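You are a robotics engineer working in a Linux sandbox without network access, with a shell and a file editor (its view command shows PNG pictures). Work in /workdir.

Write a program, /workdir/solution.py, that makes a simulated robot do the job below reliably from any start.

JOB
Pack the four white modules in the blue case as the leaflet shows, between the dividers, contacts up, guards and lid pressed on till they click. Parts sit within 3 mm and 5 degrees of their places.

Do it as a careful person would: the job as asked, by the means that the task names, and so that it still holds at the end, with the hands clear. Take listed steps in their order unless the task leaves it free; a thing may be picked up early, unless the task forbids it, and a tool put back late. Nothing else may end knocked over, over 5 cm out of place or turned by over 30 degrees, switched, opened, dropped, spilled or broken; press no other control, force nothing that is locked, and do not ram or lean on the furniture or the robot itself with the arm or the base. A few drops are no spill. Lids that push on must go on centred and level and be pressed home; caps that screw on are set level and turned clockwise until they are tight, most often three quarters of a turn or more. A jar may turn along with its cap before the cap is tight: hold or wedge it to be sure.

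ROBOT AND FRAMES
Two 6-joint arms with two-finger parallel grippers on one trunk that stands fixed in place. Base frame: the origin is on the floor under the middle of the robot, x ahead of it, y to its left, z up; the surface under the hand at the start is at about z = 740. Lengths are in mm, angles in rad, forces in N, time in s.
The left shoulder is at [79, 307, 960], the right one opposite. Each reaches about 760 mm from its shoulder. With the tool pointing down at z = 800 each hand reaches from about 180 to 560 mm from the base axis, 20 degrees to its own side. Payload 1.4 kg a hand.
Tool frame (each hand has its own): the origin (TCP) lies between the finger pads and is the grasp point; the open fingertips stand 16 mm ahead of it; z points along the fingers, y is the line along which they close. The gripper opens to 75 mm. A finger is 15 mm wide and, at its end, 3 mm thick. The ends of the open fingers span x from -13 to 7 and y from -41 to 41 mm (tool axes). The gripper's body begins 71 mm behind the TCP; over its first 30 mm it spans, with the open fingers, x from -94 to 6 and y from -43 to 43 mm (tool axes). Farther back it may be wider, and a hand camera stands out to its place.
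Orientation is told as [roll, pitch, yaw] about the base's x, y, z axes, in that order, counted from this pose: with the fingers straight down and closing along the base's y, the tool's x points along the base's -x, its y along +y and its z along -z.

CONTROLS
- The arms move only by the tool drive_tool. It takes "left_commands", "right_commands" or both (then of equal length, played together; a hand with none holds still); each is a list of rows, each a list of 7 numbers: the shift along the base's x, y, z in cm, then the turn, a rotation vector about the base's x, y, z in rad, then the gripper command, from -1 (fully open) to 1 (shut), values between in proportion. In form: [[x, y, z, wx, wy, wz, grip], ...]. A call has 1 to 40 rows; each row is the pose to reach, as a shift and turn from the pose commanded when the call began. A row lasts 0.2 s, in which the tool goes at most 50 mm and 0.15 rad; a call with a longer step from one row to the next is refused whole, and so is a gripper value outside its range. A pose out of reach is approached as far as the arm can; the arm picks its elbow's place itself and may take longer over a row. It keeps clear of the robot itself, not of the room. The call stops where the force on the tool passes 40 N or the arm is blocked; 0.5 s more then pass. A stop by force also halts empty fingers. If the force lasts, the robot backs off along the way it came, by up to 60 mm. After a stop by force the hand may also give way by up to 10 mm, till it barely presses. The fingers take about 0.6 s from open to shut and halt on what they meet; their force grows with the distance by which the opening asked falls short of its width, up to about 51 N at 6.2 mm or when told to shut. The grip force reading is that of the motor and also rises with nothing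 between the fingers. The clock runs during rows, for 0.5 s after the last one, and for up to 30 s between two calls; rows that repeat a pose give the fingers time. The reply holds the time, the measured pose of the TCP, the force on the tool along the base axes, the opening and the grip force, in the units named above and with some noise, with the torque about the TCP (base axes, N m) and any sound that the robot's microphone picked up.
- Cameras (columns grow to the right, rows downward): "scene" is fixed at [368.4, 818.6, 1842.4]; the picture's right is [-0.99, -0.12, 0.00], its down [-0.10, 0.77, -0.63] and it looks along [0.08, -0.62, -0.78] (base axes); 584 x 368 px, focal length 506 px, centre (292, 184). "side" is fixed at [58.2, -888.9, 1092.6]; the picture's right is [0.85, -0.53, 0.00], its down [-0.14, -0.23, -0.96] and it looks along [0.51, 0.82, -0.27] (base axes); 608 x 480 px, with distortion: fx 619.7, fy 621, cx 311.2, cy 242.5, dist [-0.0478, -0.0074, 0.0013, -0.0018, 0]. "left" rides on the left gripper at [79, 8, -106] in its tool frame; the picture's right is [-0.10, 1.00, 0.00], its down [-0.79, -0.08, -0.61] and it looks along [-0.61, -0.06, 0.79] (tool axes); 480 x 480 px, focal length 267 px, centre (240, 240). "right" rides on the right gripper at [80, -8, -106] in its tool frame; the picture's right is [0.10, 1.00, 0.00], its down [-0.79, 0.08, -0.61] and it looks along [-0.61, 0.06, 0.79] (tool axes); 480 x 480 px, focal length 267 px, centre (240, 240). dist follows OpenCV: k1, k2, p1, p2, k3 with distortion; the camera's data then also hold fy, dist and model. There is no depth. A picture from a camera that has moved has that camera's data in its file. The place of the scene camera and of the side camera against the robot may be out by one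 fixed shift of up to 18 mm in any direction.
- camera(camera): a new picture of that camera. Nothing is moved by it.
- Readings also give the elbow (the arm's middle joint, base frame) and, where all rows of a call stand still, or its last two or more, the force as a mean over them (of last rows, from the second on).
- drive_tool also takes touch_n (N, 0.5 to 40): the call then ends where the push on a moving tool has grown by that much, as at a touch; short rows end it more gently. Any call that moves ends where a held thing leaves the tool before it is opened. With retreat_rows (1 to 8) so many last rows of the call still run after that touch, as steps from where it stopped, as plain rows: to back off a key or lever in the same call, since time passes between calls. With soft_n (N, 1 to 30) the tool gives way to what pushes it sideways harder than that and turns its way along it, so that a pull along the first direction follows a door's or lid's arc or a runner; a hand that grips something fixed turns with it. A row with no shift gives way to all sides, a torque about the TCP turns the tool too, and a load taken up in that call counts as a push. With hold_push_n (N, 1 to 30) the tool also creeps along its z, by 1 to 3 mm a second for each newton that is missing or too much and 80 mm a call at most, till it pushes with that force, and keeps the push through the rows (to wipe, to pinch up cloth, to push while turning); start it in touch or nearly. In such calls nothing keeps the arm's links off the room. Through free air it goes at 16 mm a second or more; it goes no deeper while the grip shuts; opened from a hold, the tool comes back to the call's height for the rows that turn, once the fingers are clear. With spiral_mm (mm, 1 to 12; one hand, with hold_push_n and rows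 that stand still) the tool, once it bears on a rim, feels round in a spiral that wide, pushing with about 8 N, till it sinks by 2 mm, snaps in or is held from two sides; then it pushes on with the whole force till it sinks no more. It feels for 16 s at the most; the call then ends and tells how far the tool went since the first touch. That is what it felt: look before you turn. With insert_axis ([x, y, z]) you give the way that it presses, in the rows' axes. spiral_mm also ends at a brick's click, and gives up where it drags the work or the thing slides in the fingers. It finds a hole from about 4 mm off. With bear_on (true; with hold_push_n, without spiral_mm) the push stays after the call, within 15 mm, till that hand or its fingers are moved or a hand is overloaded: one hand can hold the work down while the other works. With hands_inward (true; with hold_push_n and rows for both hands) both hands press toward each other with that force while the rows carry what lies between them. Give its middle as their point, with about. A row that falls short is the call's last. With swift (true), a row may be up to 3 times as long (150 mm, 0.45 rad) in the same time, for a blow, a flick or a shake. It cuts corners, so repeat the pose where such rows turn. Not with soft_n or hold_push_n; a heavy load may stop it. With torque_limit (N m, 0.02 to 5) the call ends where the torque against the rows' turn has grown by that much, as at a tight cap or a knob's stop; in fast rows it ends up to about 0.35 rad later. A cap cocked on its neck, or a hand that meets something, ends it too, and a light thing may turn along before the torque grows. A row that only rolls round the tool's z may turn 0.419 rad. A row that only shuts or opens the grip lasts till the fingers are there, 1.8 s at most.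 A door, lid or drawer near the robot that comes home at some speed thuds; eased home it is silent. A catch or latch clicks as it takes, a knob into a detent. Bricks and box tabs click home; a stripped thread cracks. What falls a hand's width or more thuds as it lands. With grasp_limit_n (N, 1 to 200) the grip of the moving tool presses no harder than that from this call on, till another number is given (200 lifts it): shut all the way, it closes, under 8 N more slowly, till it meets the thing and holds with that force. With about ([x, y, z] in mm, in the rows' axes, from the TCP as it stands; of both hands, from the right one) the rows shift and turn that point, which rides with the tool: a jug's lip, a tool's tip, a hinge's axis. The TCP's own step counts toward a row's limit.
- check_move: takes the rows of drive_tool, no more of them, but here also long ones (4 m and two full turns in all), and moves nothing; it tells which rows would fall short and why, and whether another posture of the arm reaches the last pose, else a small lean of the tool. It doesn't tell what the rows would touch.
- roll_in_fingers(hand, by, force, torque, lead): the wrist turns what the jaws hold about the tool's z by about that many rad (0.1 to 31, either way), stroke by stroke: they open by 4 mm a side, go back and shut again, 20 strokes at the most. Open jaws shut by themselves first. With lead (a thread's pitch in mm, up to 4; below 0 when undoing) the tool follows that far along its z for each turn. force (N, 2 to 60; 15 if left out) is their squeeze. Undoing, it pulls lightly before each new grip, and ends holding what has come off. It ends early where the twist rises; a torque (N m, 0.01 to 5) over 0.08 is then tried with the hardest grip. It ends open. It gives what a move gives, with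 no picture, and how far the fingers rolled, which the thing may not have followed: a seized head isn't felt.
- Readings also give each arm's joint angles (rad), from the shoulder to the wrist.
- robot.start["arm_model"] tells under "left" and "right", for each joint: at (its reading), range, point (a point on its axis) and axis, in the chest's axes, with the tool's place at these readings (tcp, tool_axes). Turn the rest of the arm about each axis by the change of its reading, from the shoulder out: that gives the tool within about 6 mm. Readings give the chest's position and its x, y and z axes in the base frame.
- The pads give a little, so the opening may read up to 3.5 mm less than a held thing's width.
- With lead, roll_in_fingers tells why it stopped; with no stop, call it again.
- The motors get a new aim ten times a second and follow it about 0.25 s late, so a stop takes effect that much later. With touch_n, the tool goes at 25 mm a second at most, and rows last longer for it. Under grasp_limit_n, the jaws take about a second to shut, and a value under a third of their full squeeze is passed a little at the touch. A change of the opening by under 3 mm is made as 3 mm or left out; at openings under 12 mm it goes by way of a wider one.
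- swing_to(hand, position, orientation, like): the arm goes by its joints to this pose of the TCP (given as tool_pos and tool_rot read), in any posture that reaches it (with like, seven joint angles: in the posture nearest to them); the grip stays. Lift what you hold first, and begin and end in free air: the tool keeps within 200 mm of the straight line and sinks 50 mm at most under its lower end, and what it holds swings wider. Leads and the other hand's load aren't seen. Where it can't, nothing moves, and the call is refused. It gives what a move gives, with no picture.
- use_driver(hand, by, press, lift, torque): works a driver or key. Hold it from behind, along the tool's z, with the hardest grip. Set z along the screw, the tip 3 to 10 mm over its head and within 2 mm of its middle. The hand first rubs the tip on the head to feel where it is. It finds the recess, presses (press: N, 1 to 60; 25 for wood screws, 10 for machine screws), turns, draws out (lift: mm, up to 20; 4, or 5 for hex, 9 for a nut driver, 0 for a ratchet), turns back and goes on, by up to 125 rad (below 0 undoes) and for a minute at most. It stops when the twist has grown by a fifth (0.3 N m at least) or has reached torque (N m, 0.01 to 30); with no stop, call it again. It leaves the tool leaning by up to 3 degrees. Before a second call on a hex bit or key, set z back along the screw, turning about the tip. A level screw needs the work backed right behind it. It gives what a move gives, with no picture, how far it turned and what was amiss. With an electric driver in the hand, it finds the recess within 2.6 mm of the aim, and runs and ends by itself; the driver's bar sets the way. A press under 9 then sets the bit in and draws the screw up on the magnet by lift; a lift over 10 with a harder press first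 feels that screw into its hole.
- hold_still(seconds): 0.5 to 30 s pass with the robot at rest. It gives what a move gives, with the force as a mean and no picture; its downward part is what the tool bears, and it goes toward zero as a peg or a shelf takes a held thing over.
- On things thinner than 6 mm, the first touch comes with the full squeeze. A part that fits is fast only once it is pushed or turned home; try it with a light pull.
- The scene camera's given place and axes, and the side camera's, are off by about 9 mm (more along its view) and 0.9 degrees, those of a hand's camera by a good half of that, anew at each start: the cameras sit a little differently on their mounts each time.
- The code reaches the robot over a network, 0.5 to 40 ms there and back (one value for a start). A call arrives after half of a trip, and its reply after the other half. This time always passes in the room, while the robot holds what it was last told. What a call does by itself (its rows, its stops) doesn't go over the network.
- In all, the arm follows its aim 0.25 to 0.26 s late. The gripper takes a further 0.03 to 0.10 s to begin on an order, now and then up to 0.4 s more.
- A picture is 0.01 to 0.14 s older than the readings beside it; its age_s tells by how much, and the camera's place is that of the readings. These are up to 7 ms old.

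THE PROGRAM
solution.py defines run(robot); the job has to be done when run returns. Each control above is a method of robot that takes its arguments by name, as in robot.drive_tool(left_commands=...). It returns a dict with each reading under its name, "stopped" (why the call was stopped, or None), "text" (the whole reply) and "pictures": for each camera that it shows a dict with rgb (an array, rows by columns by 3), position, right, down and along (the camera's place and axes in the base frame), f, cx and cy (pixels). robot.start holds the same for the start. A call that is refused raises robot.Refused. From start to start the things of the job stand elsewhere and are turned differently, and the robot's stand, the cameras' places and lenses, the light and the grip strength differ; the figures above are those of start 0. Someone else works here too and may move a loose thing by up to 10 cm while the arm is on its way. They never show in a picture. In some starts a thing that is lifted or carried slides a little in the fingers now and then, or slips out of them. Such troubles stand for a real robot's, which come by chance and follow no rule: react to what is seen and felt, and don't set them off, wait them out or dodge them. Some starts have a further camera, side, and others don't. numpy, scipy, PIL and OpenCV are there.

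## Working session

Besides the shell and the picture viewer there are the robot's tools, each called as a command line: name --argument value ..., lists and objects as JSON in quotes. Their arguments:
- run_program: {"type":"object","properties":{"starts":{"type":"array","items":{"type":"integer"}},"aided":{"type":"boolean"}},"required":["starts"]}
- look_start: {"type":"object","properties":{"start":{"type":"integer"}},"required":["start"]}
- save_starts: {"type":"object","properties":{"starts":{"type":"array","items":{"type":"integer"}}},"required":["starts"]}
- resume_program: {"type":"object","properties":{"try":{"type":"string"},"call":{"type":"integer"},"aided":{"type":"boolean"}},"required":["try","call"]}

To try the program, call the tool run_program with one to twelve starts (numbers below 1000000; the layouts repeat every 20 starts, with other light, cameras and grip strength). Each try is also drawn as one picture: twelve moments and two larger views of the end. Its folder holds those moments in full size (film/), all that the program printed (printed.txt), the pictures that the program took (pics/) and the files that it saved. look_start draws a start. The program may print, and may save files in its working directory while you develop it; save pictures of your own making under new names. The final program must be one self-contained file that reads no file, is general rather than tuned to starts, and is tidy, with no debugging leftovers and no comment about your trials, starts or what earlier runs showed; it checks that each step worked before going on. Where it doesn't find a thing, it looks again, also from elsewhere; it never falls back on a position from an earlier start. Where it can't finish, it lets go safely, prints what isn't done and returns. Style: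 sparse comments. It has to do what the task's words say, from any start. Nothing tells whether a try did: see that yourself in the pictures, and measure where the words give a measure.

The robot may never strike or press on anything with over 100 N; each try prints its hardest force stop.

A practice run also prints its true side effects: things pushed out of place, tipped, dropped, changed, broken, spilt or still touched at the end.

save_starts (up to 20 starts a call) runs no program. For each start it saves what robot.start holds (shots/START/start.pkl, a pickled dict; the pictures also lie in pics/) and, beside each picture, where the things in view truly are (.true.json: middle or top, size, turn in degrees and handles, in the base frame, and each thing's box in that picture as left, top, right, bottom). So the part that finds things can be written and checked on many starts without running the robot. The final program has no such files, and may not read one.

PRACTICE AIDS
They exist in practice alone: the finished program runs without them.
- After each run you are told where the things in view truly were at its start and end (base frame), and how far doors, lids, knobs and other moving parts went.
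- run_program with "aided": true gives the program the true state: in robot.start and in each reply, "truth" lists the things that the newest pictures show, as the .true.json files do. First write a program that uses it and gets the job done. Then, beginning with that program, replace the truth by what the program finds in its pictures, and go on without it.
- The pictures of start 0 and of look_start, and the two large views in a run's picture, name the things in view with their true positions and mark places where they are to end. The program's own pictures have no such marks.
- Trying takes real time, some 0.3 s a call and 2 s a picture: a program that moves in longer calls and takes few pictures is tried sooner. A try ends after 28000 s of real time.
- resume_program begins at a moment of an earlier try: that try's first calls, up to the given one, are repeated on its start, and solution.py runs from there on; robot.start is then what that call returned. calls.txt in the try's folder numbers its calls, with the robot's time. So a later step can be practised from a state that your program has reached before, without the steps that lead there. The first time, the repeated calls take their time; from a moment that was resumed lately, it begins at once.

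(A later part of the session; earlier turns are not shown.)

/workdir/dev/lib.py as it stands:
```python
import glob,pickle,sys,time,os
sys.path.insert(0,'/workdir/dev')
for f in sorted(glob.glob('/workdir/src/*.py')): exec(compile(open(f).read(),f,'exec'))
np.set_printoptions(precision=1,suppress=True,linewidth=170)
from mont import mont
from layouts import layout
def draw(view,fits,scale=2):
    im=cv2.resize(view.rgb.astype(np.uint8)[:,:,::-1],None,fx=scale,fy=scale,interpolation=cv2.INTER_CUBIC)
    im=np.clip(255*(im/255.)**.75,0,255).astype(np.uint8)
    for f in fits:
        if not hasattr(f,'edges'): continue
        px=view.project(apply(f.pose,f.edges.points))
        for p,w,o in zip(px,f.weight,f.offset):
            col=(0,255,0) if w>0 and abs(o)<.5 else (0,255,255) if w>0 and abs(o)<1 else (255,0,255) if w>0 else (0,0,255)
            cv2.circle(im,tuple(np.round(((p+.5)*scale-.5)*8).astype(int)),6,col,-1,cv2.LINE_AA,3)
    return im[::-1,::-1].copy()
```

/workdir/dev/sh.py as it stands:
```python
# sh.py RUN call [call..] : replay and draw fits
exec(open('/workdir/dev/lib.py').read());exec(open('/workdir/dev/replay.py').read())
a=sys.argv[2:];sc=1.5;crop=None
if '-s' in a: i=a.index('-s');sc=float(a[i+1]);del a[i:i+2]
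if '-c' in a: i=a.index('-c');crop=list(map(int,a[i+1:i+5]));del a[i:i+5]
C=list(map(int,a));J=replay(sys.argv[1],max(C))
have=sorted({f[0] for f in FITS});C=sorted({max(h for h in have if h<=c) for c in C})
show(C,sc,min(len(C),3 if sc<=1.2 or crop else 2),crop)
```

```bash
cd /workdir && python3 dev/sh.py 017_start0 472 473 476 477 591 592 631 650 652 -s 1.1
```

```text
(no output)
```

View /workdir/view/a.png

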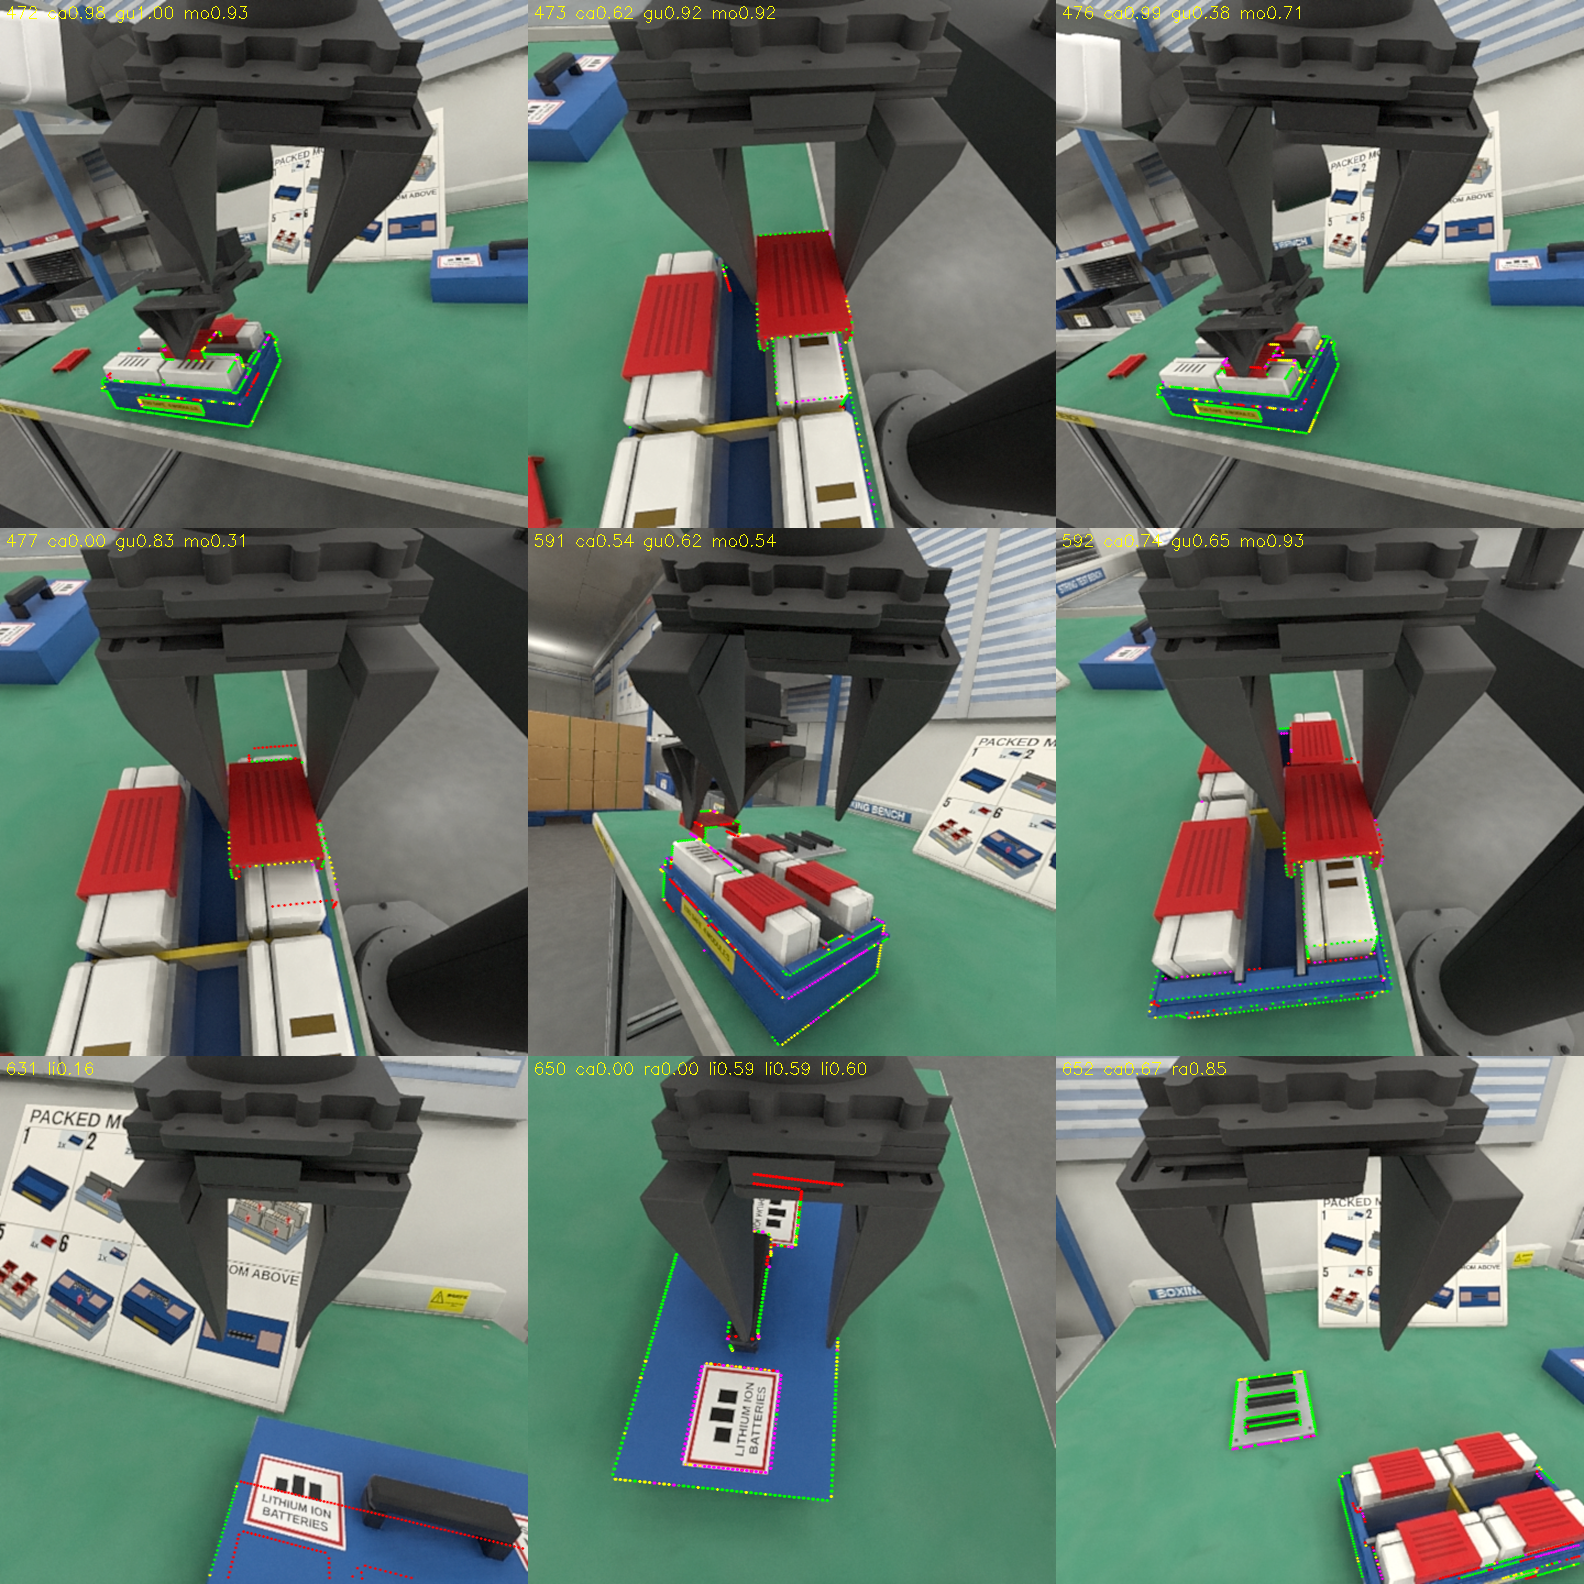

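```bash
cd /workdir && wc -l src/*.py dev/*.py && cat src/a_math.py src/b_shapes.py
```

```text
    64 src/a_math.py
    98 src/b_shapes.py
   240 src/c_vision.py
   165 src/d_arm.py
   135 src/e_filter.py
   163 src/f_hand.py
   103 src/g_world.py
   135 src/h_plans.py
   276 src/i_job.py
    27 dev/an1.py
    16 dev/an2.py
     9 dev/an3.py
    26 dev/base0.py
    68 dev/base1.py
     4 dev/build.py
    49 dev/calib.py
     9 dev/data.py
    41 dev/fake.py
    57 dev/geo.py
    12 dev/jl.py
    50 dev/kin.py
    24 dev/layouts.py
    16 dev/lib.py
    18 dev/mont.py
    21 dev/plot.py
    39 dev/rec.py
    38 dev/replay.py
     8 dev/sh.py
    60 dev/shapes0.py
    11 dev/t1.py
    20 dev/t2.py
    44 dev/t3.py
    35 dev/t4.py
    21 dev/t5.py
    20 dev/t6.py
    19 dev/t7.py
    19 dev/t8.py
   132 dev/vis0.py
    36 dev/x1.py
     8 dev/x2.py
     8 dev/zoom.py
  2344 total
"""Packs four modules in the transit case: dividers, modules, guards, lid."""
import collections
import functools
import itertools

import cv2
import numpy as np
from scipy.spatial import ConvexHull
from scipy.spatial.transform import Rotation

TABLE = 740.0
DOWN = np.diag([-1.0, 1.0, -1.0])
norm = np.linalg.norm


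def turn(vector):
    return cv2.Rodrigues(np.array(vector, float))[0]


def turn_vector(matrix):
    return Rotation.from_matrix(matrix).as_rotvec()


def pose(position=(0, 0, 0), axes=np.eye(3)):
    out = np.eye(4)
    out[:3, :3], out[:3, 3] = axes, position
    return out


def flat_pose(x, y, yaw, z=TABLE):
    return pose((x, y, z), turn((0, 0, yaw)))


def above(t, height):
    return pose((0, 0, height)) @ t


def twist(v):
    return pose(v[:3], turn(v[3:]))


def untwist(t):
    return np.r_[t[:3, 3], turn_vector(t[:3, :3])]


def inv(t):
    return pose(-t[:3, :3].T @ t[:3, 3], t[:3, :3].T)


def adjoint(t):
    axes = t[:3, :3]
    return np.block([[axes, np.cross(t[:3, 3], axes.T).T], [np.zeros((3, 3)), axes]])


def apply(t, points):
    return np.asarray(points, float) @ t[:3, :3].T + t[:3, 3]


def yaw_of(t):
    return np.arctan2(t[1, 0], t[0, 0])


def wrap(angle, period=2 * np.pi):
    return (angle + period / 2) % period - period / 2
GREEN, BLUE, RED, YELLOW, WHITE, GREY, BLACK, BROWN, HAND = range(9)


def box(x, y, z):
    """Corners of a box; a single number stands for a span about zero."""
    spans = [(-s, s) if np.isscalar(s) else s for s in (x, y, z)]
    return np.array(list(itertools.product(*spans)), float)


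def both(solids, axis):
    flip = np.where(np.arange(3) == axis, -1, 1)
    return solids + [(corners * flip, colour) for corners, colour in solids]


class Shape:
    """Convex solids of one colour each, with points spread along their edges."""

    def __init__(self, name, solids, spacing=2.5):
        faces, points, tangents = [], [], []
        for corners, _ in solids:
            planes = ConvexHull(corners).equations
            planes = planes[np.unique(planes.round(4) + 0.0, axis=0, return_index=True)[1]]
            faces.append(planes)
            on = np.abs(corners @ planes[:, :3].T + planes[:, 3]) < 1e-3
            for i, j in itertools.combinations(range(len(corners)), 2):
                edge = corners[j] - corners[i]
                length = norm(edge)
                if (on[i] & on[j]).sum() > 1 and length > 2.9:
                    count = max(1, int((length - 1.5) / spacing))
                    places = 0.5 + (np.arange(count) - (count - 1) / 2) * spacing / length
                    points.extend(corners[i] + places[:, None] * edge)
                    tangents.extend([edge / length] * count)
        most = max(map(len, faces))
        self.name, self.solids = name, solids
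        self.planes = np.array([np.vstack([f] + [f[:1]] * (most - len(f))) for f in faces], np.float32)
        self.colours = np.array([colour for _, colour in solids])
        self.corners = np.vstack([corners for corners, _ in solids])
        depth = np.einsum('spk,nk->nsp', self.planes[..., :3], points) + self.planes[..., 3]
        exposed = (depth.max(2) > -0.1).all(1)
        self.points, self.tangents = np.array(points)[exposed], np.array(tangents)[exposed]
        low, high = self.corners.min(0), self.corners.max(0)
        self.centre, self.half, self.height = (low + high) / 2, (high - low) / 2, high[2]
        self.box = box(*zip(low, high))
        self.radius = norm(self.corners - self.centre, axis=1).max()

    def cast(self, origin, rays):
        """Depth, colour and surface normal where rays from one origin first meet the shape."""
        depth, colour, normal = np.full(len(rays), np.inf), np.zeros(len(rays), int), np.zeros((len(rays), 3))
        near = np.flatnonzero(norm(np.cross(rays, self.centre - origin), axis=1) < self.radius * norm(rays, axis=1))
        slope = np.einsum('spk,nk->pns', self.planes[..., :3], rays[near].astype(np.float32)) + 1e-9
        t = -(self.planes[..., :3] @ origin + self.planes[..., 3]).T[:, None].astype(np.float32) / slope
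        entries = np.where(slope < 0, t, -np.inf)
        enter, leave = entries.max(0), np.where(slope > 0, t, np.inf).min(0)
        enter[(enter >= leave) | (enter < 0)] = np.inf
        solid, rows = enter.argmin(1), np.arange(len(near))
        depth[near], colour[near] = enter[rows, solid], self.colours[solid]
        normal[near] = self.planes[solid, entries[:, rows, solid].argmax(0), :3]
        return depth, colour, normal

    def distance(self, points):
        """How far points lie outside the shape's box; below zero inside."""
        beyond = np.abs(points - self.centre) - self.half
        return norm(np.maximum(beyond, 0), axis=-1) + np.minimum(beyond.max(-1), 0)


# Each shape stands on z = 0 with its long side along x.
CASE = Shape('case', [(box(106, 53.4, (0, 3)), BLUE)] + both([
    (box(106, (50.4, 53.4), (0, 46.8)), BLUE), (box(110, (52, 57.5), (34.6, 36)), BLUE),
    (box(50, (52, 53.5), (8.6, 25.4)), YELLOW)], 1) + both([
        (box((103, 106), 53.4, (0, 46.8)), BLUE), (box((105, 110), 57.5, (34.6, 36)), BLUE),
        *((box((97.5, 104), y, (0, 46.8)), BLUE) for y in (12.4, (16.4, 51), (-51, -16.4)))], 0))
LONG = Shape('long divider', [(box(2.3, 1.55, (0, 22)), GREY)] + both([(box((2.1, 102), 1.55, (0, 44.6)), GREY)], 0))
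CROSS = Shape('cross divider', [(box(49.6, 1.55, (22.2, 44.6)), YELLOW), (box(12.5, 1.55, (0, 22.4)), YELLOW)]
              + both([(box((16.55, 49.6), 1.55, (0, 22.4)), YELLOW)], 0))
MODULE = Shape('module', [(np.vstack([box(47, 14.85, (0, 63.9)), box(45.65, 16.2, (1.35, 62.55))]), WHITE)] + [
    (box((x - 2.35, x + 2.35), 7.4, (63, 64.1)), BROWN) for x in np.arange(-2, 3) * 10.1])
GUARD = Shape('guard', [(box(28, 19.2, (11.2, 12.9)), RED)] + both([(box(28, (16.2, 19.2), (0, 11.5)), RED)], 1))
LID = Shape('lid', [(box(109.5, 57, (0, 40.4)), BLUE),
                    (np.vstack([box(34.4, 7.7, (57.6, 64.1)), box(34.4, 4.8, (54.7, 67))]), BLACK)] + both([
                        (box((26, 35.4), 7.4, (39, 56)), BLACK), (box((44.9, 99.5), 23.7, (39, 40.5)), WHITE)], 0))
RACK = Shape('rack', [(box(60, 70, (0, 5.2)), GREY)] + [
    (box(39.3, (y + low, y + low + 5.85), (4, 19.8)), BLACK) for y in (-45, 0, 45) for low in (-7.9, 2.05)])
RACK_SLOTS = [(CROSS, pose((0, -45, 8))), (LONG, pose((0, 0, 8))), (LONG, pose((0, 45, 8)))]
FULL_RACK = Shape('rack', RACK.solids + [
    (apply(t, corners), colour) for shape, t in RACK_SLOTS for corners, colour in shape.solids])
FINGERTIP = 16.0


@functools.cache
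def hand_shape(opening):
    """The gripper in its tool frame; each finger section is (z, far edge, inner face, outer face)."""
    sections = [(FINGERTIP, -6, 0, 2), (-11, -28, 0, 8), (-45, -56, 2, 22), (-71, -94, 4, 30)]
    rings = [box((far, 6.5), (opening / 2 + inner, opening / 2 + outer), (z, z))[::2]
             for z, far, inner, outer in sections]
    finger = [(np.vstack(rings[k:k + 2]), HAND) for k in range(3)]
    body = [(box((-94, 6), max(54, opening / 2 + 30), (-105, -71)), HAND), (box((-88, -12), 32, (-200, -105)), HAND),
            (box((82, 112), 24, (-140, -110)), HAND)]
    return Shape('hand', both(finger, 1) + body, spacing=5)
```

```bash
cd /workdir && cat src/c_vision.py
```

```text
# Mean and spread of each colour as log(R/G), log(B/G) and log brightness against the bench.
PALETTE = np.array([
    [-0.66, -0.30, -0.1, 0.22, 0.13, 0.6], [-0.75, 0.62, -0.5, 0.35, 0.22, 0.7], [1.55, 0.0, -0.2, 0.5, 0.25, 0.6],
    [0.12, -1.3, 0.3, 0.15, 0.5, 0.5], [-0.02, -0.04, 0.6, 0.12, 0.12, 0.4], [-0.03, 0.0, 0.1, 0.13, 0.13, 0.45],
    [0.0, 0.0, -0.9, 0.15, 0.15, 0.5], [0.22, -0.65, -0.2, 0.17, 0.35, 0.6], [0.0, 0.0, -0.7, 0.15, 0.15, 0.5]])


def chroma(rgb):
    log = np.log(np.maximum(rgb, 0) + 8.0)
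    return np.stack([log[..., 0] - log[..., 1], log[..., 2] - log[..., 1], np.log(np.maximum(rgb.mean(-1), 0) + 8.0)], -1)


class View:
    """One picture, with its lens and its colour balance, taken from the given pose."""

    def __init__(self, picture, camera):
        self.rgb, self.camera = picture['rgb'].astype(np.float32), camera
        self.f, self.middle = picture['f'], np.array([picture['cx'], picture['cy']]) - 0.5
        c = chroma(self.rgb[::4, ::4]).reshape(-1, 3)
        bench = c[(c[:, 0] < -0.3) & (c[:, 1] < -0.1) & (c[:, 1] > -0.7)]
        self.cast = np.array([0, 0, 4.6])
        if len(bench) > 50:
            self.cast = np.r_[np.median(bench[:, :2], 0) - PALETTE[GREEN, :2], np.percentile(bench[:, 2], 70)]

    def project(self, points):
        return self.middle + self.f * points[..., :2] / np.maximum(points[..., 2:], 1.0)

    def rays(self, pixels):
        return np.concatenate([(pixels - self.middle) / self.f, np.ones_like(pixels[..., :1])], -1)

    def ground(self, pixels, z=TABLE):
        rays = self.rays(pixels) @ self.camera[:3, :3].T
        return self.camera[:3, 3] + rays * (z - self.camera[2, 3]) / np.minimum(rays[..., 2:], -0.05)

    def sample(self, pixels):
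        p = pixels.astype(np.float32)
        return cv2.remap(self.rgb, p[..., 0], p[..., 1], cv2.INTER_CUBIC, borderMode=cv2.BORDER_REPLICATE)

    def inside(self, pixels, margin=4):
        return ((pixels > margin) & (pixels < np.array(self.rgb.shape[1::-1]) - 1 - margin)).all(-1)

    def likeness(self, rgb, colour):
        spec = PALETTE[colour]
        z = (chroma(rgb) - self.cast - spec[..., :3]) / spec[..., 3:]
        return 1 / (1 + ((z * z).sum(-1) / 6) ** 3)

    def cover(self, scene):
        """Pixels that the shapes of a scene take up."""
        mask = np.zeros(self.rgb.shape[:2], np.uint8)
        for shape, t in scene:
            for corners, _ in shape.solids:
                points = apply(t, corners)
                if points[:, 2].min() > 5:
                    cv2.fillConvexPoly(mask, cv2.convexHull(self.project(points).round().astype(np.int32)), 1)
        return cv2.dilate(mask, np.ones((5, 5), np.uint8)) > 0


def trace(scene, rays):
    """Nearest surface along camera rays; scene holds (shape, pose in the camera's frame)."""
    depth, colour, normal = np.full(len(rays), np.inf), np.full(len(rays), GREEN), np.zeros((len(rays), 3))
    for shape, t in scene:
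        d, c, n = shape.cast(-t[:3, :3].T @ t[:3, 3], rays @ t[:3, :3])
        hit = d < depth
        depth[hit], colour[hit], normal[hit] = d[hit], c[hit], n[hit] @ t[:3, :3].T
    return depth, colour, normal


class Edges:
    """The edge points of one shape that a view should show, and what lies on either side of them."""

    def __init__(self, view, shape, t, others):
        points, tangents = apply(t, shape.points), shape.tangents @ t[:3, :3].T
        pixels = view.project(points)
        along = view.project(points + tangents) - pixels
        stretch = norm(along, axis=1) + 1e-9
        keep = np.flatnonzero(view.inside(pixels) & (points[:, 2] > 20) & (stretch > 0.2 * view.f / points[:, 2]))
        scene = [(shape, t), *others]
        keep = keep[trace(scene, view.rays(pixels[keep]))[0] > points[keep, 2] - 0.3]
        along = along[keep] / stretch[keep, None]
        across = along[:, ::-1] * (1, -1)
        sides = [trace(scene, view.rays(pixels[keep] + s * across)) for s in (-2.5, -0.3, 0.3, 2.5)]
        (_, far_a, fn_a), (_, a, n_a), (_, b, n_b), (_, far_b, fn_b) = sides
        up = view.camera[2, :3]
        shade = (n_b - n_a) @ up
        crease = (a == b) & (np.abs(shade) > 0.6) & (np.abs((fn_a - n_a) @ up) < 0.1) & (np.abs((fn_b - n_b) @ up) < 0.1)
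        good = ((a != b) | crease) & (a == far_a) & (b == far_b)
        good &= ~np.isin(a, (HAND, BROWN)) & ~np.isin(b, (HAND, BROWN))
        good &= np.isin(np.arange(len(keep)), np.unique(pixels[keep] // 1.5, axis=0, return_index=True)[1])
        self.view, self.points = view, shape.points[keep[good]]
        self.along, self.across, self.sides = along[good], across[good], (a[good], b[good])
        self.shade = np.where(crease, np.sign(shade), 0)[good]

    def measure(self, t, reach):
        """Finds each edge within reach pixels of where the pose puts it."""
        view = self.view
        pixels = view.project(apply(t, self.points))
        steps = np.arange(-reach - 3, reach + 3.1, 0.5)
        line = pixels[:, None] + steps[:, None] * self.across[:, None]
        rgb = sum(view.sample(line + s * self.along[:, None]) for s in (-1, 0, 1)) / 3
        before, after = (rgb[:, 1:-11] + rgb[:, 2:-10]) / 2, (rgb[:, 10:-2] + rgb[:, 11:-1]) / 2
        slope = norm(rgb[:, 2:] - rgb[:, :-2], axis=2)
        left, peak, right = slope[:, 4:-6], slope[:, 5:-5], slope[:, 6:-4]
        step = after - before
        score = view.likeness(before, self.sides[0][:, None]) * view.likeness(after, self.sides[1][:, None])
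        score *= np.clip(norm(step, axis=2) / np.where(self.shade, 25, 40)[:, None] - 0.3, 0, 1)
        score *= (peak >= left) & (peak > right) & (step.sum(2) * self.shade[:, None] >= 0)
        place = steps[6:-6] + 0.25 * (right - left) / np.maximum(2 * peak - left - right, 1e-6)
        best = (score * np.sqrt(peak) * np.exp(-0.5 * (steps[6:-6] / reach) ** 2)).argmax(1)
        rows = np.arange(len(best))
        weight = score[rows, best] * np.where(self.shade, 0.4, 1.0)
        return pixels + np.clip(place[rows, best], -99, 99)[:, None] * self.across, np.where(weight > 0.08, weight, 0)

    def residuals(self, t, found):
        """Offsets from the found edges, and their slopes for a twist in the shape's frame."""
        points = apply(t, self.points)
        offset = ((self.view.project(points) - found) * self.across).sum(1)
        z = np.maximum(points[:, 2:], 1.0)
        g = np.c_[self.across, -(self.across * points[:, :2] / z).sum(1)] * self.view.f / z @ t[:3, :3]
        return offset, np.c_[g, np.cross(self.points, g)]


class Fit:
    """Pose of a shape in the camera's frame, from a guess and its covariance (mm, rad; the shape's axes)."""

    def __init__(self, view, shape, guess, doubt, others):
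        t, prior = guess, np.linalg.inv(doubt)
        self.guess, self.pose, self.count, self.share, self.expected = guess, t, 0, 0.0, 0
        spread = np.sqrt(np.diag(doubt)[:3].max() + np.diag(doubt)[3:].max() * shape.radius ** 2 / 2)
        reach = np.clip(2 * spread * view.f / max(apply(t, shape.centre)[2], 80), 4, 28)
        for reach in [*np.geomspace(reach, 2, int(np.log2(reach)) + 1).round(), 2]:
            edges = Edges(view, shape, t, others)
            self.expected = max(self.expected, len(edges.points))
            if len(edges.points) < 8:
                return
            found, weight = edges.measure(t, reach)
            for scale in np.geomspace(reach, reach / 4, 5):
                offset, slopes = edges.residuals(t, found)
                w = weight / (1 + (offset / scale) ** 2) ** 2 / max(scale, 0.8) ** 2
                information = slopes.T * w @ slopes
                pull = slopes.T @ (w * offset) + prior @ untwist(inv(guess) @ t)
                t = t @ twist(-np.linalg.solve(information + prior, pull))
        offset = edges.residuals(t, found)[0]
        hit = (weight > 0) & (np.abs(offset) < 1.0)
        outline = edges.shade == 0
        self.pose, self.information, self.prior, self.count = t, information, prior, hit.sum()
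        self.share = (hit & outline).sum() / max(outline.sum(), 1)
        self.edges, self.weight, self.offset = edges, weight, offset


class Finder:
    """Finds a shape by its colours among the pixels that nothing known accounts for."""

    def __init__(self, view, shape, rests, known):
        self.view, self.shape, self.rests = view, shape, rests
        self.main = YELLOW if shape is FULL_RACK else shape.colours[0]
        self.maps = {c: (view.likeness(view.rgb, c) - 0.5) * ~view.cover(known) for c in {*shape.colours, GREEN}}
        spots = view.ground(np.moveaxis(np.indices(view.rgb.shape[:2])[::-1], 0, -1).astype(float), TABLE + 25)
        self.open = (self.maps[self.main] > 0.1) & (np.abs(spots[..., :2] - (480, -170)) < (340, 680)).all(-1)

    def match(self, t, window):
        """Slides the shape, as it would look at this pose, over a window (left, top, right, bottom)."""
        view, local = self.view, inv(self.view.camera) @ t
        outline = view.project(apply(local, self.shape.box))
        step = int(np.clip(np.ptp(outline, axis=0).max() // 55, 1, 12))
        low, high = (np.floor(f(outline, axis=0) / step).astype(int) + pad for f, pad in ((np.min, -4), (np.max, 5)))
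        if (high - low).max() > 150:
            return -1.0, t
        grid = np.stack(np.meshgrid(*map(np.arange, low, high)), -1) * float(step)
        colour = trace([(self.shape, local)], view.rays(grid.reshape(-1, 2)))[1].reshape(grid.shape[:2])
        body = colour != GREEN
        band = (cv2.dilate(body.astype(np.uint8), np.ones((7, 7), np.uint8)) > 0) & ~body
        middle = view.project(apply(local, self.shape.centre))
        first, last = (np.round((np.array(w) - middle) / step).astype(int) for w in (window[:2], window[2:]))
        area = np.stack(np.meshgrid(*map(np.arange, low + first, high + last)), -1).astype(np.float32) * step
        parts = [(c, colour == c, np.sqrt((colour == c).sum() / body.sum())) for c in np.unique(colour[body])]
        parts = [(c, part, weight / sum(p[2] for p in parts)) for c, part, weight in parts]
        score = sum(weight * cv2.matchTemplate(cv2.remap(self.maps[c].astype(np.float32), area, None, cv2.INTER_NEAREST),
                                               (part / part.sum()).astype(np.float32), cv2.TM_CCORR)
                    for c, part, weight in parts + [(self.main, band, -0.5), (GREEN, band, 0.3)])
        _, best, _, place = cv2.minMaxLoc(score)
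        centre = apply(t, self.shape.centre)
        return best, pose(view.ground(middle + (first + place) * step, centre[2]) - centre) @ t

    def around(self, t, pixels):
        middle = self.view.project(apply(inv(self.view.camera) @ t, self.shape.centre))
        return *(middle - pixels), *(middle + pixels)

    def guesses(self):
        """Yields likely poses, the largest patches of colour first."""
        view, period = self.view, 2 * np.pi if self.shape is FULL_RACK else np.pi
        for _ in range(8):
            patches = cv2.morphologyEx(self.open.astype(np.uint8), cv2.MORPH_OPEN, np.ones((3, 3), np.uint8))
            count, labels, stats, middles = cv2.connectedComponentsWithStats(patches)
            if count < 2 or stats[1:, 4].max() < 80:
                return
            k = 1 + stats[1:, 4].argmax()
            window = *(stats[k, :2] - 12), *(stats[k, :2] + stats[k, 2:4] + 12)
            matches = []
            for rest in self.rests:
                x, y, _ = view.ground(middles[k], TABLE + apply(rest, self.shape.centre)[2])
                matches += [self.match(flat_pose(x, y, yaw) @ rest, window) for yaw in np.arange(0, period, np.pi / 14)]
            matches = sorted(matches, key=lambda m: -m[0])[:3]
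            for turns in ((-0.15, 0, 0.15), (-0.06, 0, 0.06)):
                trials = [pose(t[:3, 3], turn((0, 0, yaw)) @ t[:3, :3]) for _, t in matches for yaw in turns]
                matches = [max((self.match(t, self.around(t, 12)) for t in trials), key=lambda m: m[0])]
            score, t = matches[0]
            taken = view.cover([(self.shape, inv(view.camera) @ t)])
            self.open &= ~taken if score > 0.42 and (taken & (labels == k)).sum() > 50 else labels != k
            if score > 0.42:
                yield t
                for colour_map in self.maps.values():
                    colour_map[taken] = 0


class TipFit:
    """Pose of the tool in its camera's frame, from the open fingertips as all the views show them."""

    def __init__(self, views, guess, opening):
        view, self.guess, self.pose, self.found = views[0], guess, guess, False
        tips, found = np.array([(6.3, way * (opening / 2 + 1.2), FINGERTIP) for way in (-1, 1)]), []
        for tip in tips:
            plane = tip + np.stack(np.meshgrid(0, np.arange(-22, 22, 0.25), np.arange(-36, 25, 0.25)), -1)[:, 0]
            pixels = view.project(apply(guess, plane))
            patches = [v.sample(pixels) for v in views]
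            dark = np.all([v.likeness(rgb, HAND) > 0.3 for v, rgb in zip(views, patches)], axis=0)
            if not dark[:, 0].any():
                return
            for rgb in patches:
                dark &= rgb.mean(2) < 1.45 * np.percentile(rgb.mean(2)[:, :20][dark[:, :20]], 75) + 10
            labels = cv2.connectedComponents(dark.astype(np.uint8))[1]
            across, along = np.nonzero(labels == 1 + np.bincount(labels[:, 0], minlength=2)[1:].argmax())
            found.append(pixels[round(across[along > along.max() - 8].mean()), along.max()])
        self.prior = np.diag(np.repeat([10, 0.01], 3) ** -2.0)
        for _ in range(4):
            pixels = [view.project(apply(self.pose @ twist(v), tips)).ravel() for v in np.eye(7, 6) * 1e-3]
            slopes, miss = (np.array(pixels[:6]) - pixels[6]).T / 1e-3, np.ravel(found) - pixels[6]
            self.information = slopes.T @ slopes
            pull = slopes.T @ miss - self.prior @ untwist(inv(guess) @ self.pose)
            self.pose = self.pose @ twist(np.linalg.solve(self.information + self.prior, pull))
        self.found = norm(miss) < 3 and norm(self.pose[:3, 3] - guess[:3, 3]) < 18
```

```bash
cd /workdir && cat src/d_arm.py src/e_filter.py
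```

```text
JOINTS = [0, 1, 3, 4, 5, 6]
MASSES = np.array([1.5, 1.0, 0.5, 0.4, 0.8])
USUAL_LOAD = np.array([0, 10, 5, 0, 0, 0])
LAG = np.array([5, 24, 11, 16, 16, 14]) * 1e-3
BACKLASH = np.array([2.0, 0.5, 0.5, 1.0, 2.0, 1.2]) * 1e-3


class Linkage:
    """Geometry of one arm, set out with all joints at zero."""

    def __init__(self, start, side):
        model, hand = start['arm_model'][side], 1 if side == 'left' else -1
        self.limits = np.array(model['range'])[JOINTS] + (0.07, -0.07)
        self.limits[2, 0] = 0.5
        self.base = np.round(np.add(start['chest position'], model['point'][0]))
        outline = np.cumsum([0, 41 + 20j, 264, 245 - 60j, 74, 0])
        self.points = self.base + np.c_[outline.imag, np.zeros(6), outline.real]
        self.axes = np.array([(0, 0, -hand), (0, 1, 0), (0, 1, 0), (0, 1, 0), (-hand, 0, 0), (0, 1, 0)], float)
        self.wrist = np.array([-44, 0, -166.3])
        self.tip = pose(self.points[5], turn((hand * np.pi / 2, 0, 0))) @ pose(-self.wrist)
        self.shoulder, self.links = self.base[2] + outline[1], np.diff(outline[1:5])

    def chain(self, q):
        """Tool pose, and each joint's point and axis."""
        t, points, axes = np.eye(4), [], []
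        for point, axis, angle in zip(self.points, self.axes, q):
            points.append(apply(t, point))
            axes.append(t[:3, :3] @ axis)
            r = turn(axis * angle)
            t = t @ pose(point - r @ point, r)
        return t @ self.tip, np.array(points), np.array(axes)

    def allows(self, q, margin=0.0):
        return (q > self.limits[:, 0] + margin).all() and (q < self.limits[:, 1] - margin).all()

    def solve(self, tool, margin=0.0):
        """Joint angles for a tool pose, elbow up; None where it is out of reach."""
        wrist = apply(tool, self.wrist) - (self.base[0], self.base[1], 0)
        heading = np.arctan2(wrist[1], wrist[0])
        axes = turn((0, 0, -heading)) @ tool[:3, :3]
        pitch = np.arctan2(axes[0, 2], axes[2, 2]) % (2 * np.pi)
        upper, fore, last = self.links
        span = wrist[2] + 1j * np.hypot(*wrist[:2]) - self.shoulder - last * np.exp(1j * pitch)
        cos = (abs(span) ** 2 - abs(upper) ** 2 - abs(fore) ** 2) / (2 * abs(upper) * abs(fore))
        if abs(cos) > 1:
            return None
        elbow = np.arccos(cos) - np.angle(fore / upper)
        shoulder = np.angle(span / (upper + fore * np.exp(1j * elbow)))
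        swing = np.arccos(np.clip(axes[1, 2] * self.tip[1, 2], -1, 1))
        rest = (turn((0, pitch, 0)) @ turn(self.axes[4] * swing)).T @ axes @ self.tip[:3, :3].T
        roll = np.arctan2(rest[0, 2], rest[0, 0]) * self.axes[5, 1]
        q = np.array([heading * self.axes[0, 2], shoulder, elbow, pitch - shoulder - elbow, swing, roll])
        return q if self.allows(q, margin) else None

    def slopes(self, q, point):
        """Motion of a point that rides with the tool, and the tool's turn, for each joint."""
        _, points, axes = self.chain(q)
        return np.vstack([np.cross(axes, point - points).T, axes.T])

    def load(self, q):
        """Torque of the arm's own weight about each joint, N m."""
        tool, points, axes = self.chain(q)
        centres = np.vstack([(points[1:3] + points[2:4]) / 2, points[3:5], apply(tool, (-30, 0, -100))])
        borne = np.triu(np.ones((6, 5)), -1) * MASSES
        levers = borne @ centres - borne.sum(1)[:, None] * points
        return 9.81e-3 * (levers[:, 0] * axes[:, 1] - levers[:, 1] * axes[:, 0])


class Drive:
    """Moves an arm by its joints, and learns how far each of them trails its command."""

    def __init__(self, robot, side):
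        self.robot, self.side, self.linkage = robot, side, Linkage(robot.start, side)
        self.grip, self.slack = -1.0, np.zeros(6)
        self.q = np.array(robot.start[side + '_joint angles'])[JOINTS]
        self.read(robot.start)
        self.command = self.q.copy()
        self.trail = np.c_[np.zeros(6), LAG, np.zeros(6), np.zeros(6)]
        self.doubt = np.array([np.diag(np.array([0.004, 0.3 * lag, 0.001, 0.001]) ** 2) for lag in LAG])
        self.kick = np.full((6, 2), 1.25)

    def read(self, reply):
        side = self.side
        q = np.array(reply[side + '_joint angles'])[JOINTS]
        tool = self.linkage.chain(q)[0]
        axes = Rotation.from_euler('xyz', reply[side + '_tool_rot']).as_matrix() @ DOWN
        scale = np.repeat([0.12, 1e-3], 3)
        error = np.r_[reply[side + '_tool_pos'] - tool[:3, 3], turn_vector(axes @ tool[:3, :3].T)] / scale
        slopes = self.linkage.slopes(q, tool[:3, 3]) / scale[:, None]
        q = q + np.linalg.solve(slopes.T @ slopes + np.eye(6) / 3e-4 ** 2, slopes.T @ error)
        self.slack = np.clip(self.slack - (q - self.q), -BACKLASH, BACKLASH)
        self.q, self.reply, self.width = q, reply, reply[side + '_gripper_width']

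    def features(self, q, ways):
        load = self.linkage.load(q) - USUAL_LOAD
        return np.c_[np.ones(6), ways, load, ways * load * (0, 1, 1, 0, 0, 0)]

    def lead(self, q, ways):
        """Command that leaves the joints at q when they arrive moving these ways (0: at rest)."""
        return q + (self.features(q, ways) * self.trail).sum(1)

    def anchor(self):
        """Commands the present pose outright, so that the steps which follow start from a known command."""
        command = self.q.copy()
        tool = self.linkage.chain(command)[0]
        angles = Rotation.from_matrix(tool[:3, :3] @ DOWN).as_euler('xyz')
        self.read(self.robot.swing_to(hand=self.side, position=tool[:3, 3].tolist(), orientation=angles.tolist(),
                                      like=np.insert(command, 2, 0).tolist()))
        self.command = command

    def play(self, commands, grip=None, **options):
        self.grip = self.grip if grip is None else grip
        rows, pending = [(self.command, self.linkage.chain(self.command)[0])], list(commands)
        while pending:
            (before, last), tool = rows[-1], self.linkage.chain(pending[0])[0]
            step = untwist(inv(last) @ tool)
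            excess = max(norm(step[:3]) / 46, norm(step[3:]) / 0.14, np.abs(pending[0] - before).max() / 0.14)
            if excess > 1:
                pending.insert(0, before + (pending[0] - before) / np.ceil(excess))
            else:
                rows.append((pending.pop(0), tool))
        origin = rows.pop(0)[1]
        for first in range(0, len(rows), 40):
            part = [[*((t[:3, 3] - origin[:3, 3]) / 10).tolist(), *turn_vector(t[:3, :3] @ origin[:3, :3].T).tolist(),
                     float(self.grip)] for _, t in rows[first:first + 40]]
            self.command, origin = rows[first + len(part) - 1]
            self.read(self.robot.drive_tool(**{self.side + '_commands': part}, **options))
            if self.reply['stopped']:
                self.command = self.q.copy()
                return False
        return True

    def follow(self, path, free=True, **options):
        """Runs through joint poses; in free air the landing refines what is known of the friction."""
        path = np.array([self.q, *path])
        steps = np.diff(path, axis=0)
        ways, run, commands = np.zeros(6), np.zeros(6), []
        for k, step in enumerate(steps):
            ahead = path[min(k + 3, len(steps))] - path[k]
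            now = np.where(np.abs(ahead) > 0.002, np.sign(np.where(np.abs(step) > 0.002, step, ahead)), ways)
            if (now != ways).any():
                commands.append(self.lead(path[k], now))
            run = np.where(now == ways, run, 0) + np.abs(step)
            ways = now
            commands.append(self.lead(path[k + 1], ways))
        done = self.play(commands + commands[-1:], **options)
        if done and free:
            features = self.features(self.q, ways)
            self.doubt[:, 0, 0] += (0.001 * np.minimum(np.abs(steps).sum(), 1)) ** 2
            for j in np.flatnonzero((run > 0.015) & ((self.q - path[0]) * ways > 0.005)):
                gain = self.doubt[j] @ features[j] / (features[j] @ self.doubt[j] @ features[j] + 0.002 ** 2)
                self.trail[j] += gain * (self.command[j] - self.q[j] - features[j] @ self.trail[j])
                self.doubt[j] -= np.outer(gain, features[j] @ self.doubt[j])
        return done

    def nudge(self, change, rest):
        """Small steps of single joints: a short pulse beyond their friction. The others keep their rest."""
        ways, before = np.sign(change), self.q
        rest = np.where(ways, self.lead(before, np.zeros(6)), rest)
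        rows, sides = np.arange(6), (ways > 0).astype(int)
        friction = self.lead(before, ways) - self.lead(before, np.zeros(6))
        self.play([rest, rest + friction * self.kick[rows, sides] + 1.4 * change, rest + change])
        short = np.abs(change) - (self.q - before) * ways
        self.kick[rows, sides] += np.where(ways, np.clip(1.2 * short / self.trail[:, 1], -0.25, 0.25), 0)
        self.kick = np.clip(self.kick, 0.6, 3)
STATES = 150
LYING = np.array([40, 40, 0.3, 0.002, 0.002, 0.5])
SHIFTED = np.array([3, 3, 0.1, 0.001, 0.001, 0.03])


class Filter:
    """Kalman filter over the errors of the arms, of their cameras and of all that they see."""

    def __init__(self):
        self.doubt, self.members, self.used = np.zeros((STATES, STATES)), [], 0

    def enrol(self, member, count):
        self.members.append(member)
        self.used += count
        return np.arange(self.used - count, self.used)

    def loosen(self, slots, spread, keep=1.0):
        self.doubt[slots] *= keep
        self.doubt[:, slots] *= keep
        self.doubt[slots, slots] += np.square(spread)

    def relate(self, camera, thing):
        """Pose of a thing in the camera's frame, its slopes and its covariance."""
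        (eye, eye_slopes), (t, slopes) = camera.locate(), thing.locate()
        slopes, seen = adjoint(inv(t)) @ (slopes - eye_slopes), inv(eye) @ t
        return seen, slopes, slopes @ self.doubt @ slopes.T + self.floor(seen, thing)

    @staticmethod
    def floor(seen, thing):
        """What a fit gets wrong however many edges it has: mostly its depth and its tilt against the line of sight."""
        if not isinstance(thing, Thing):
            return np.zeros((6, 6))
        sight = inv(seen)[:3, 3] - thing.shape.centre
        distance, size = norm(sight), thing.shape.radius
        along = np.outer(sight, sight) / distance ** 2
        blur = 0.1 + distance / 1500
        floor = np.zeros((6, 6))
        floor[:3, :3] = blur ** 2 * (np.eye(3) + (2 * distance / size) ** 2 * along)
        floor[3:, 3:] = (blur / size) ** 2 * (np.eye(3) + 8 * (np.eye(3) - along))
        shift = adjoint(pose(thing.shape.centre))
        return shift @ floor @ shift.T

    def surprise(self, camera, thing, fit):
        expected, _, doubt = self.relate(camera, thing)
        change = untwist(inv(expected) @ fit.pose)
        return change @ np.linalg.solve(doubt + np.linalg.inv(fit.information + fit.prior), change)

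    def update(self, camera, thing, fit):
        expected, slopes, doubt = self.relate(camera, thing)
        evidence = fit.information @ untwist(inv(expected) @ fit.pose) + fit.prior @ untwist(inv(fit.guess) @ fit.pose)
        gain = self.doubt @ slopes.T @ np.linalg.inv(np.eye(6) + fit.information @ doubt)
        self.doubt -= gain @ fit.information @ slopes @ self.doubt
        self.doubt = (self.doubt + self.doubt.T) / 2
        change = gain @ evidence
        for member in self.members:
            member.correct(change[member.slots])


class Thing:
    """Something with a pose on the bench, on another thing or in a hand."""

    def __init__(self, filter_, shape):
        self.filter, self.shape, self.slots = filter_, shape, filter_.enrol(self, 6)
        self.parent, self.local, self.known, self.sightings = None, np.eye(4), False, 0

    def put(self, parent, local, spread):
        self.parent, self.local, self.known = parent, local, True
        self.filter.loosen(self.slots, spread, keep=0)

    def loosen(self, spread):
        self.filter.loosen(self.slots, spread)

    def correct(self, change):
        self.local = self.local @ twist(change)

    def locate(self):
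        t, slopes = self.parent.locate() if self.parent else (np.eye(4), np.zeros((6, STATES)))
        t = t @ self.local
        slopes[:, self.slots] = adjoint(t)
        return t, slopes

    @property
    def pose(self):
        return self.parent.pose @ self.local if self.parent else self.local

    @property
    def placed(self):
        return self.known and (not isinstance(self.parent, Thing) or self.parent.placed)


class Arm(Drive):
    """A drive whose true pose is learnt from its camera: joint offsets, sag and a share that comes and goes."""

    def __init__(self, robot, side, filter_):
        super().__init__(robot, side)
        self.filter, self.slots, self.errors = filter_, filter_.enrol(self, 18), np.zeros((3, 6))
        filter_.loosen(self.slots, np.r_[np.full(6, 0.04), 0, np.full(4, 0.003), 0, np.full(6, 0.002)])
        self.seen_at = self.q
        picture = robot.start['pictures'][side]
        axes = Rotation.from_matrix(np.array([picture[k] for k in ('right', 'down', 'along')]).T).as_matrix()
        self.camera = Thing(filter_, None)
        self.camera.put(self, inv(self.pose) @ pose(picture['position'], axes), np.repeat([4.5, 0.008], 3))

    def correct(self, change):
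        self.errors += change.reshape(3, 6)

    def bias(self, q):
        return self.errors[0] + self.errors[1] * (self.linkage.load(q) - USUAL_LOAD) + self.errors[2] + self.slack

    def tool(self, q):
        return self.linkage.chain(q + self.bias(q))[0]

    @property
    def pose(self):
        return self.tool(self.q)

    def locate(self):
        t, points, axes = self.linkage.chain(self.q + self.bias(self.q))
        slopes, joints = np.zeros((6, STATES)), np.vstack([np.cross(points, axes).T, axes.T])
        slopes[:, self.slots] = np.hstack([joints, joints * (self.linkage.load(self.q) - USUAL_LOAD), joints])
        return t, slopes

    def age(self):
        """The passing share of the errors fades as the arm moves."""
        keep = np.exp(-np.abs(self.q - self.seen_at).sum() / 0.8)
        self.errors[2] *= keep
        self.filter.loosen(self.slots[12:], np.full(6, 0.002 * np.sqrt(1 - keep ** 2)), keep)
        self.seen_at = self.q

    def solve(self, tool, margin=0.0):
        q = self.linkage.solve(tool, margin=-0.2)
        if q is None:
            return None
        q = q - self.bias(q)
        return q if self.linkage.allows(q, margin) else None
```

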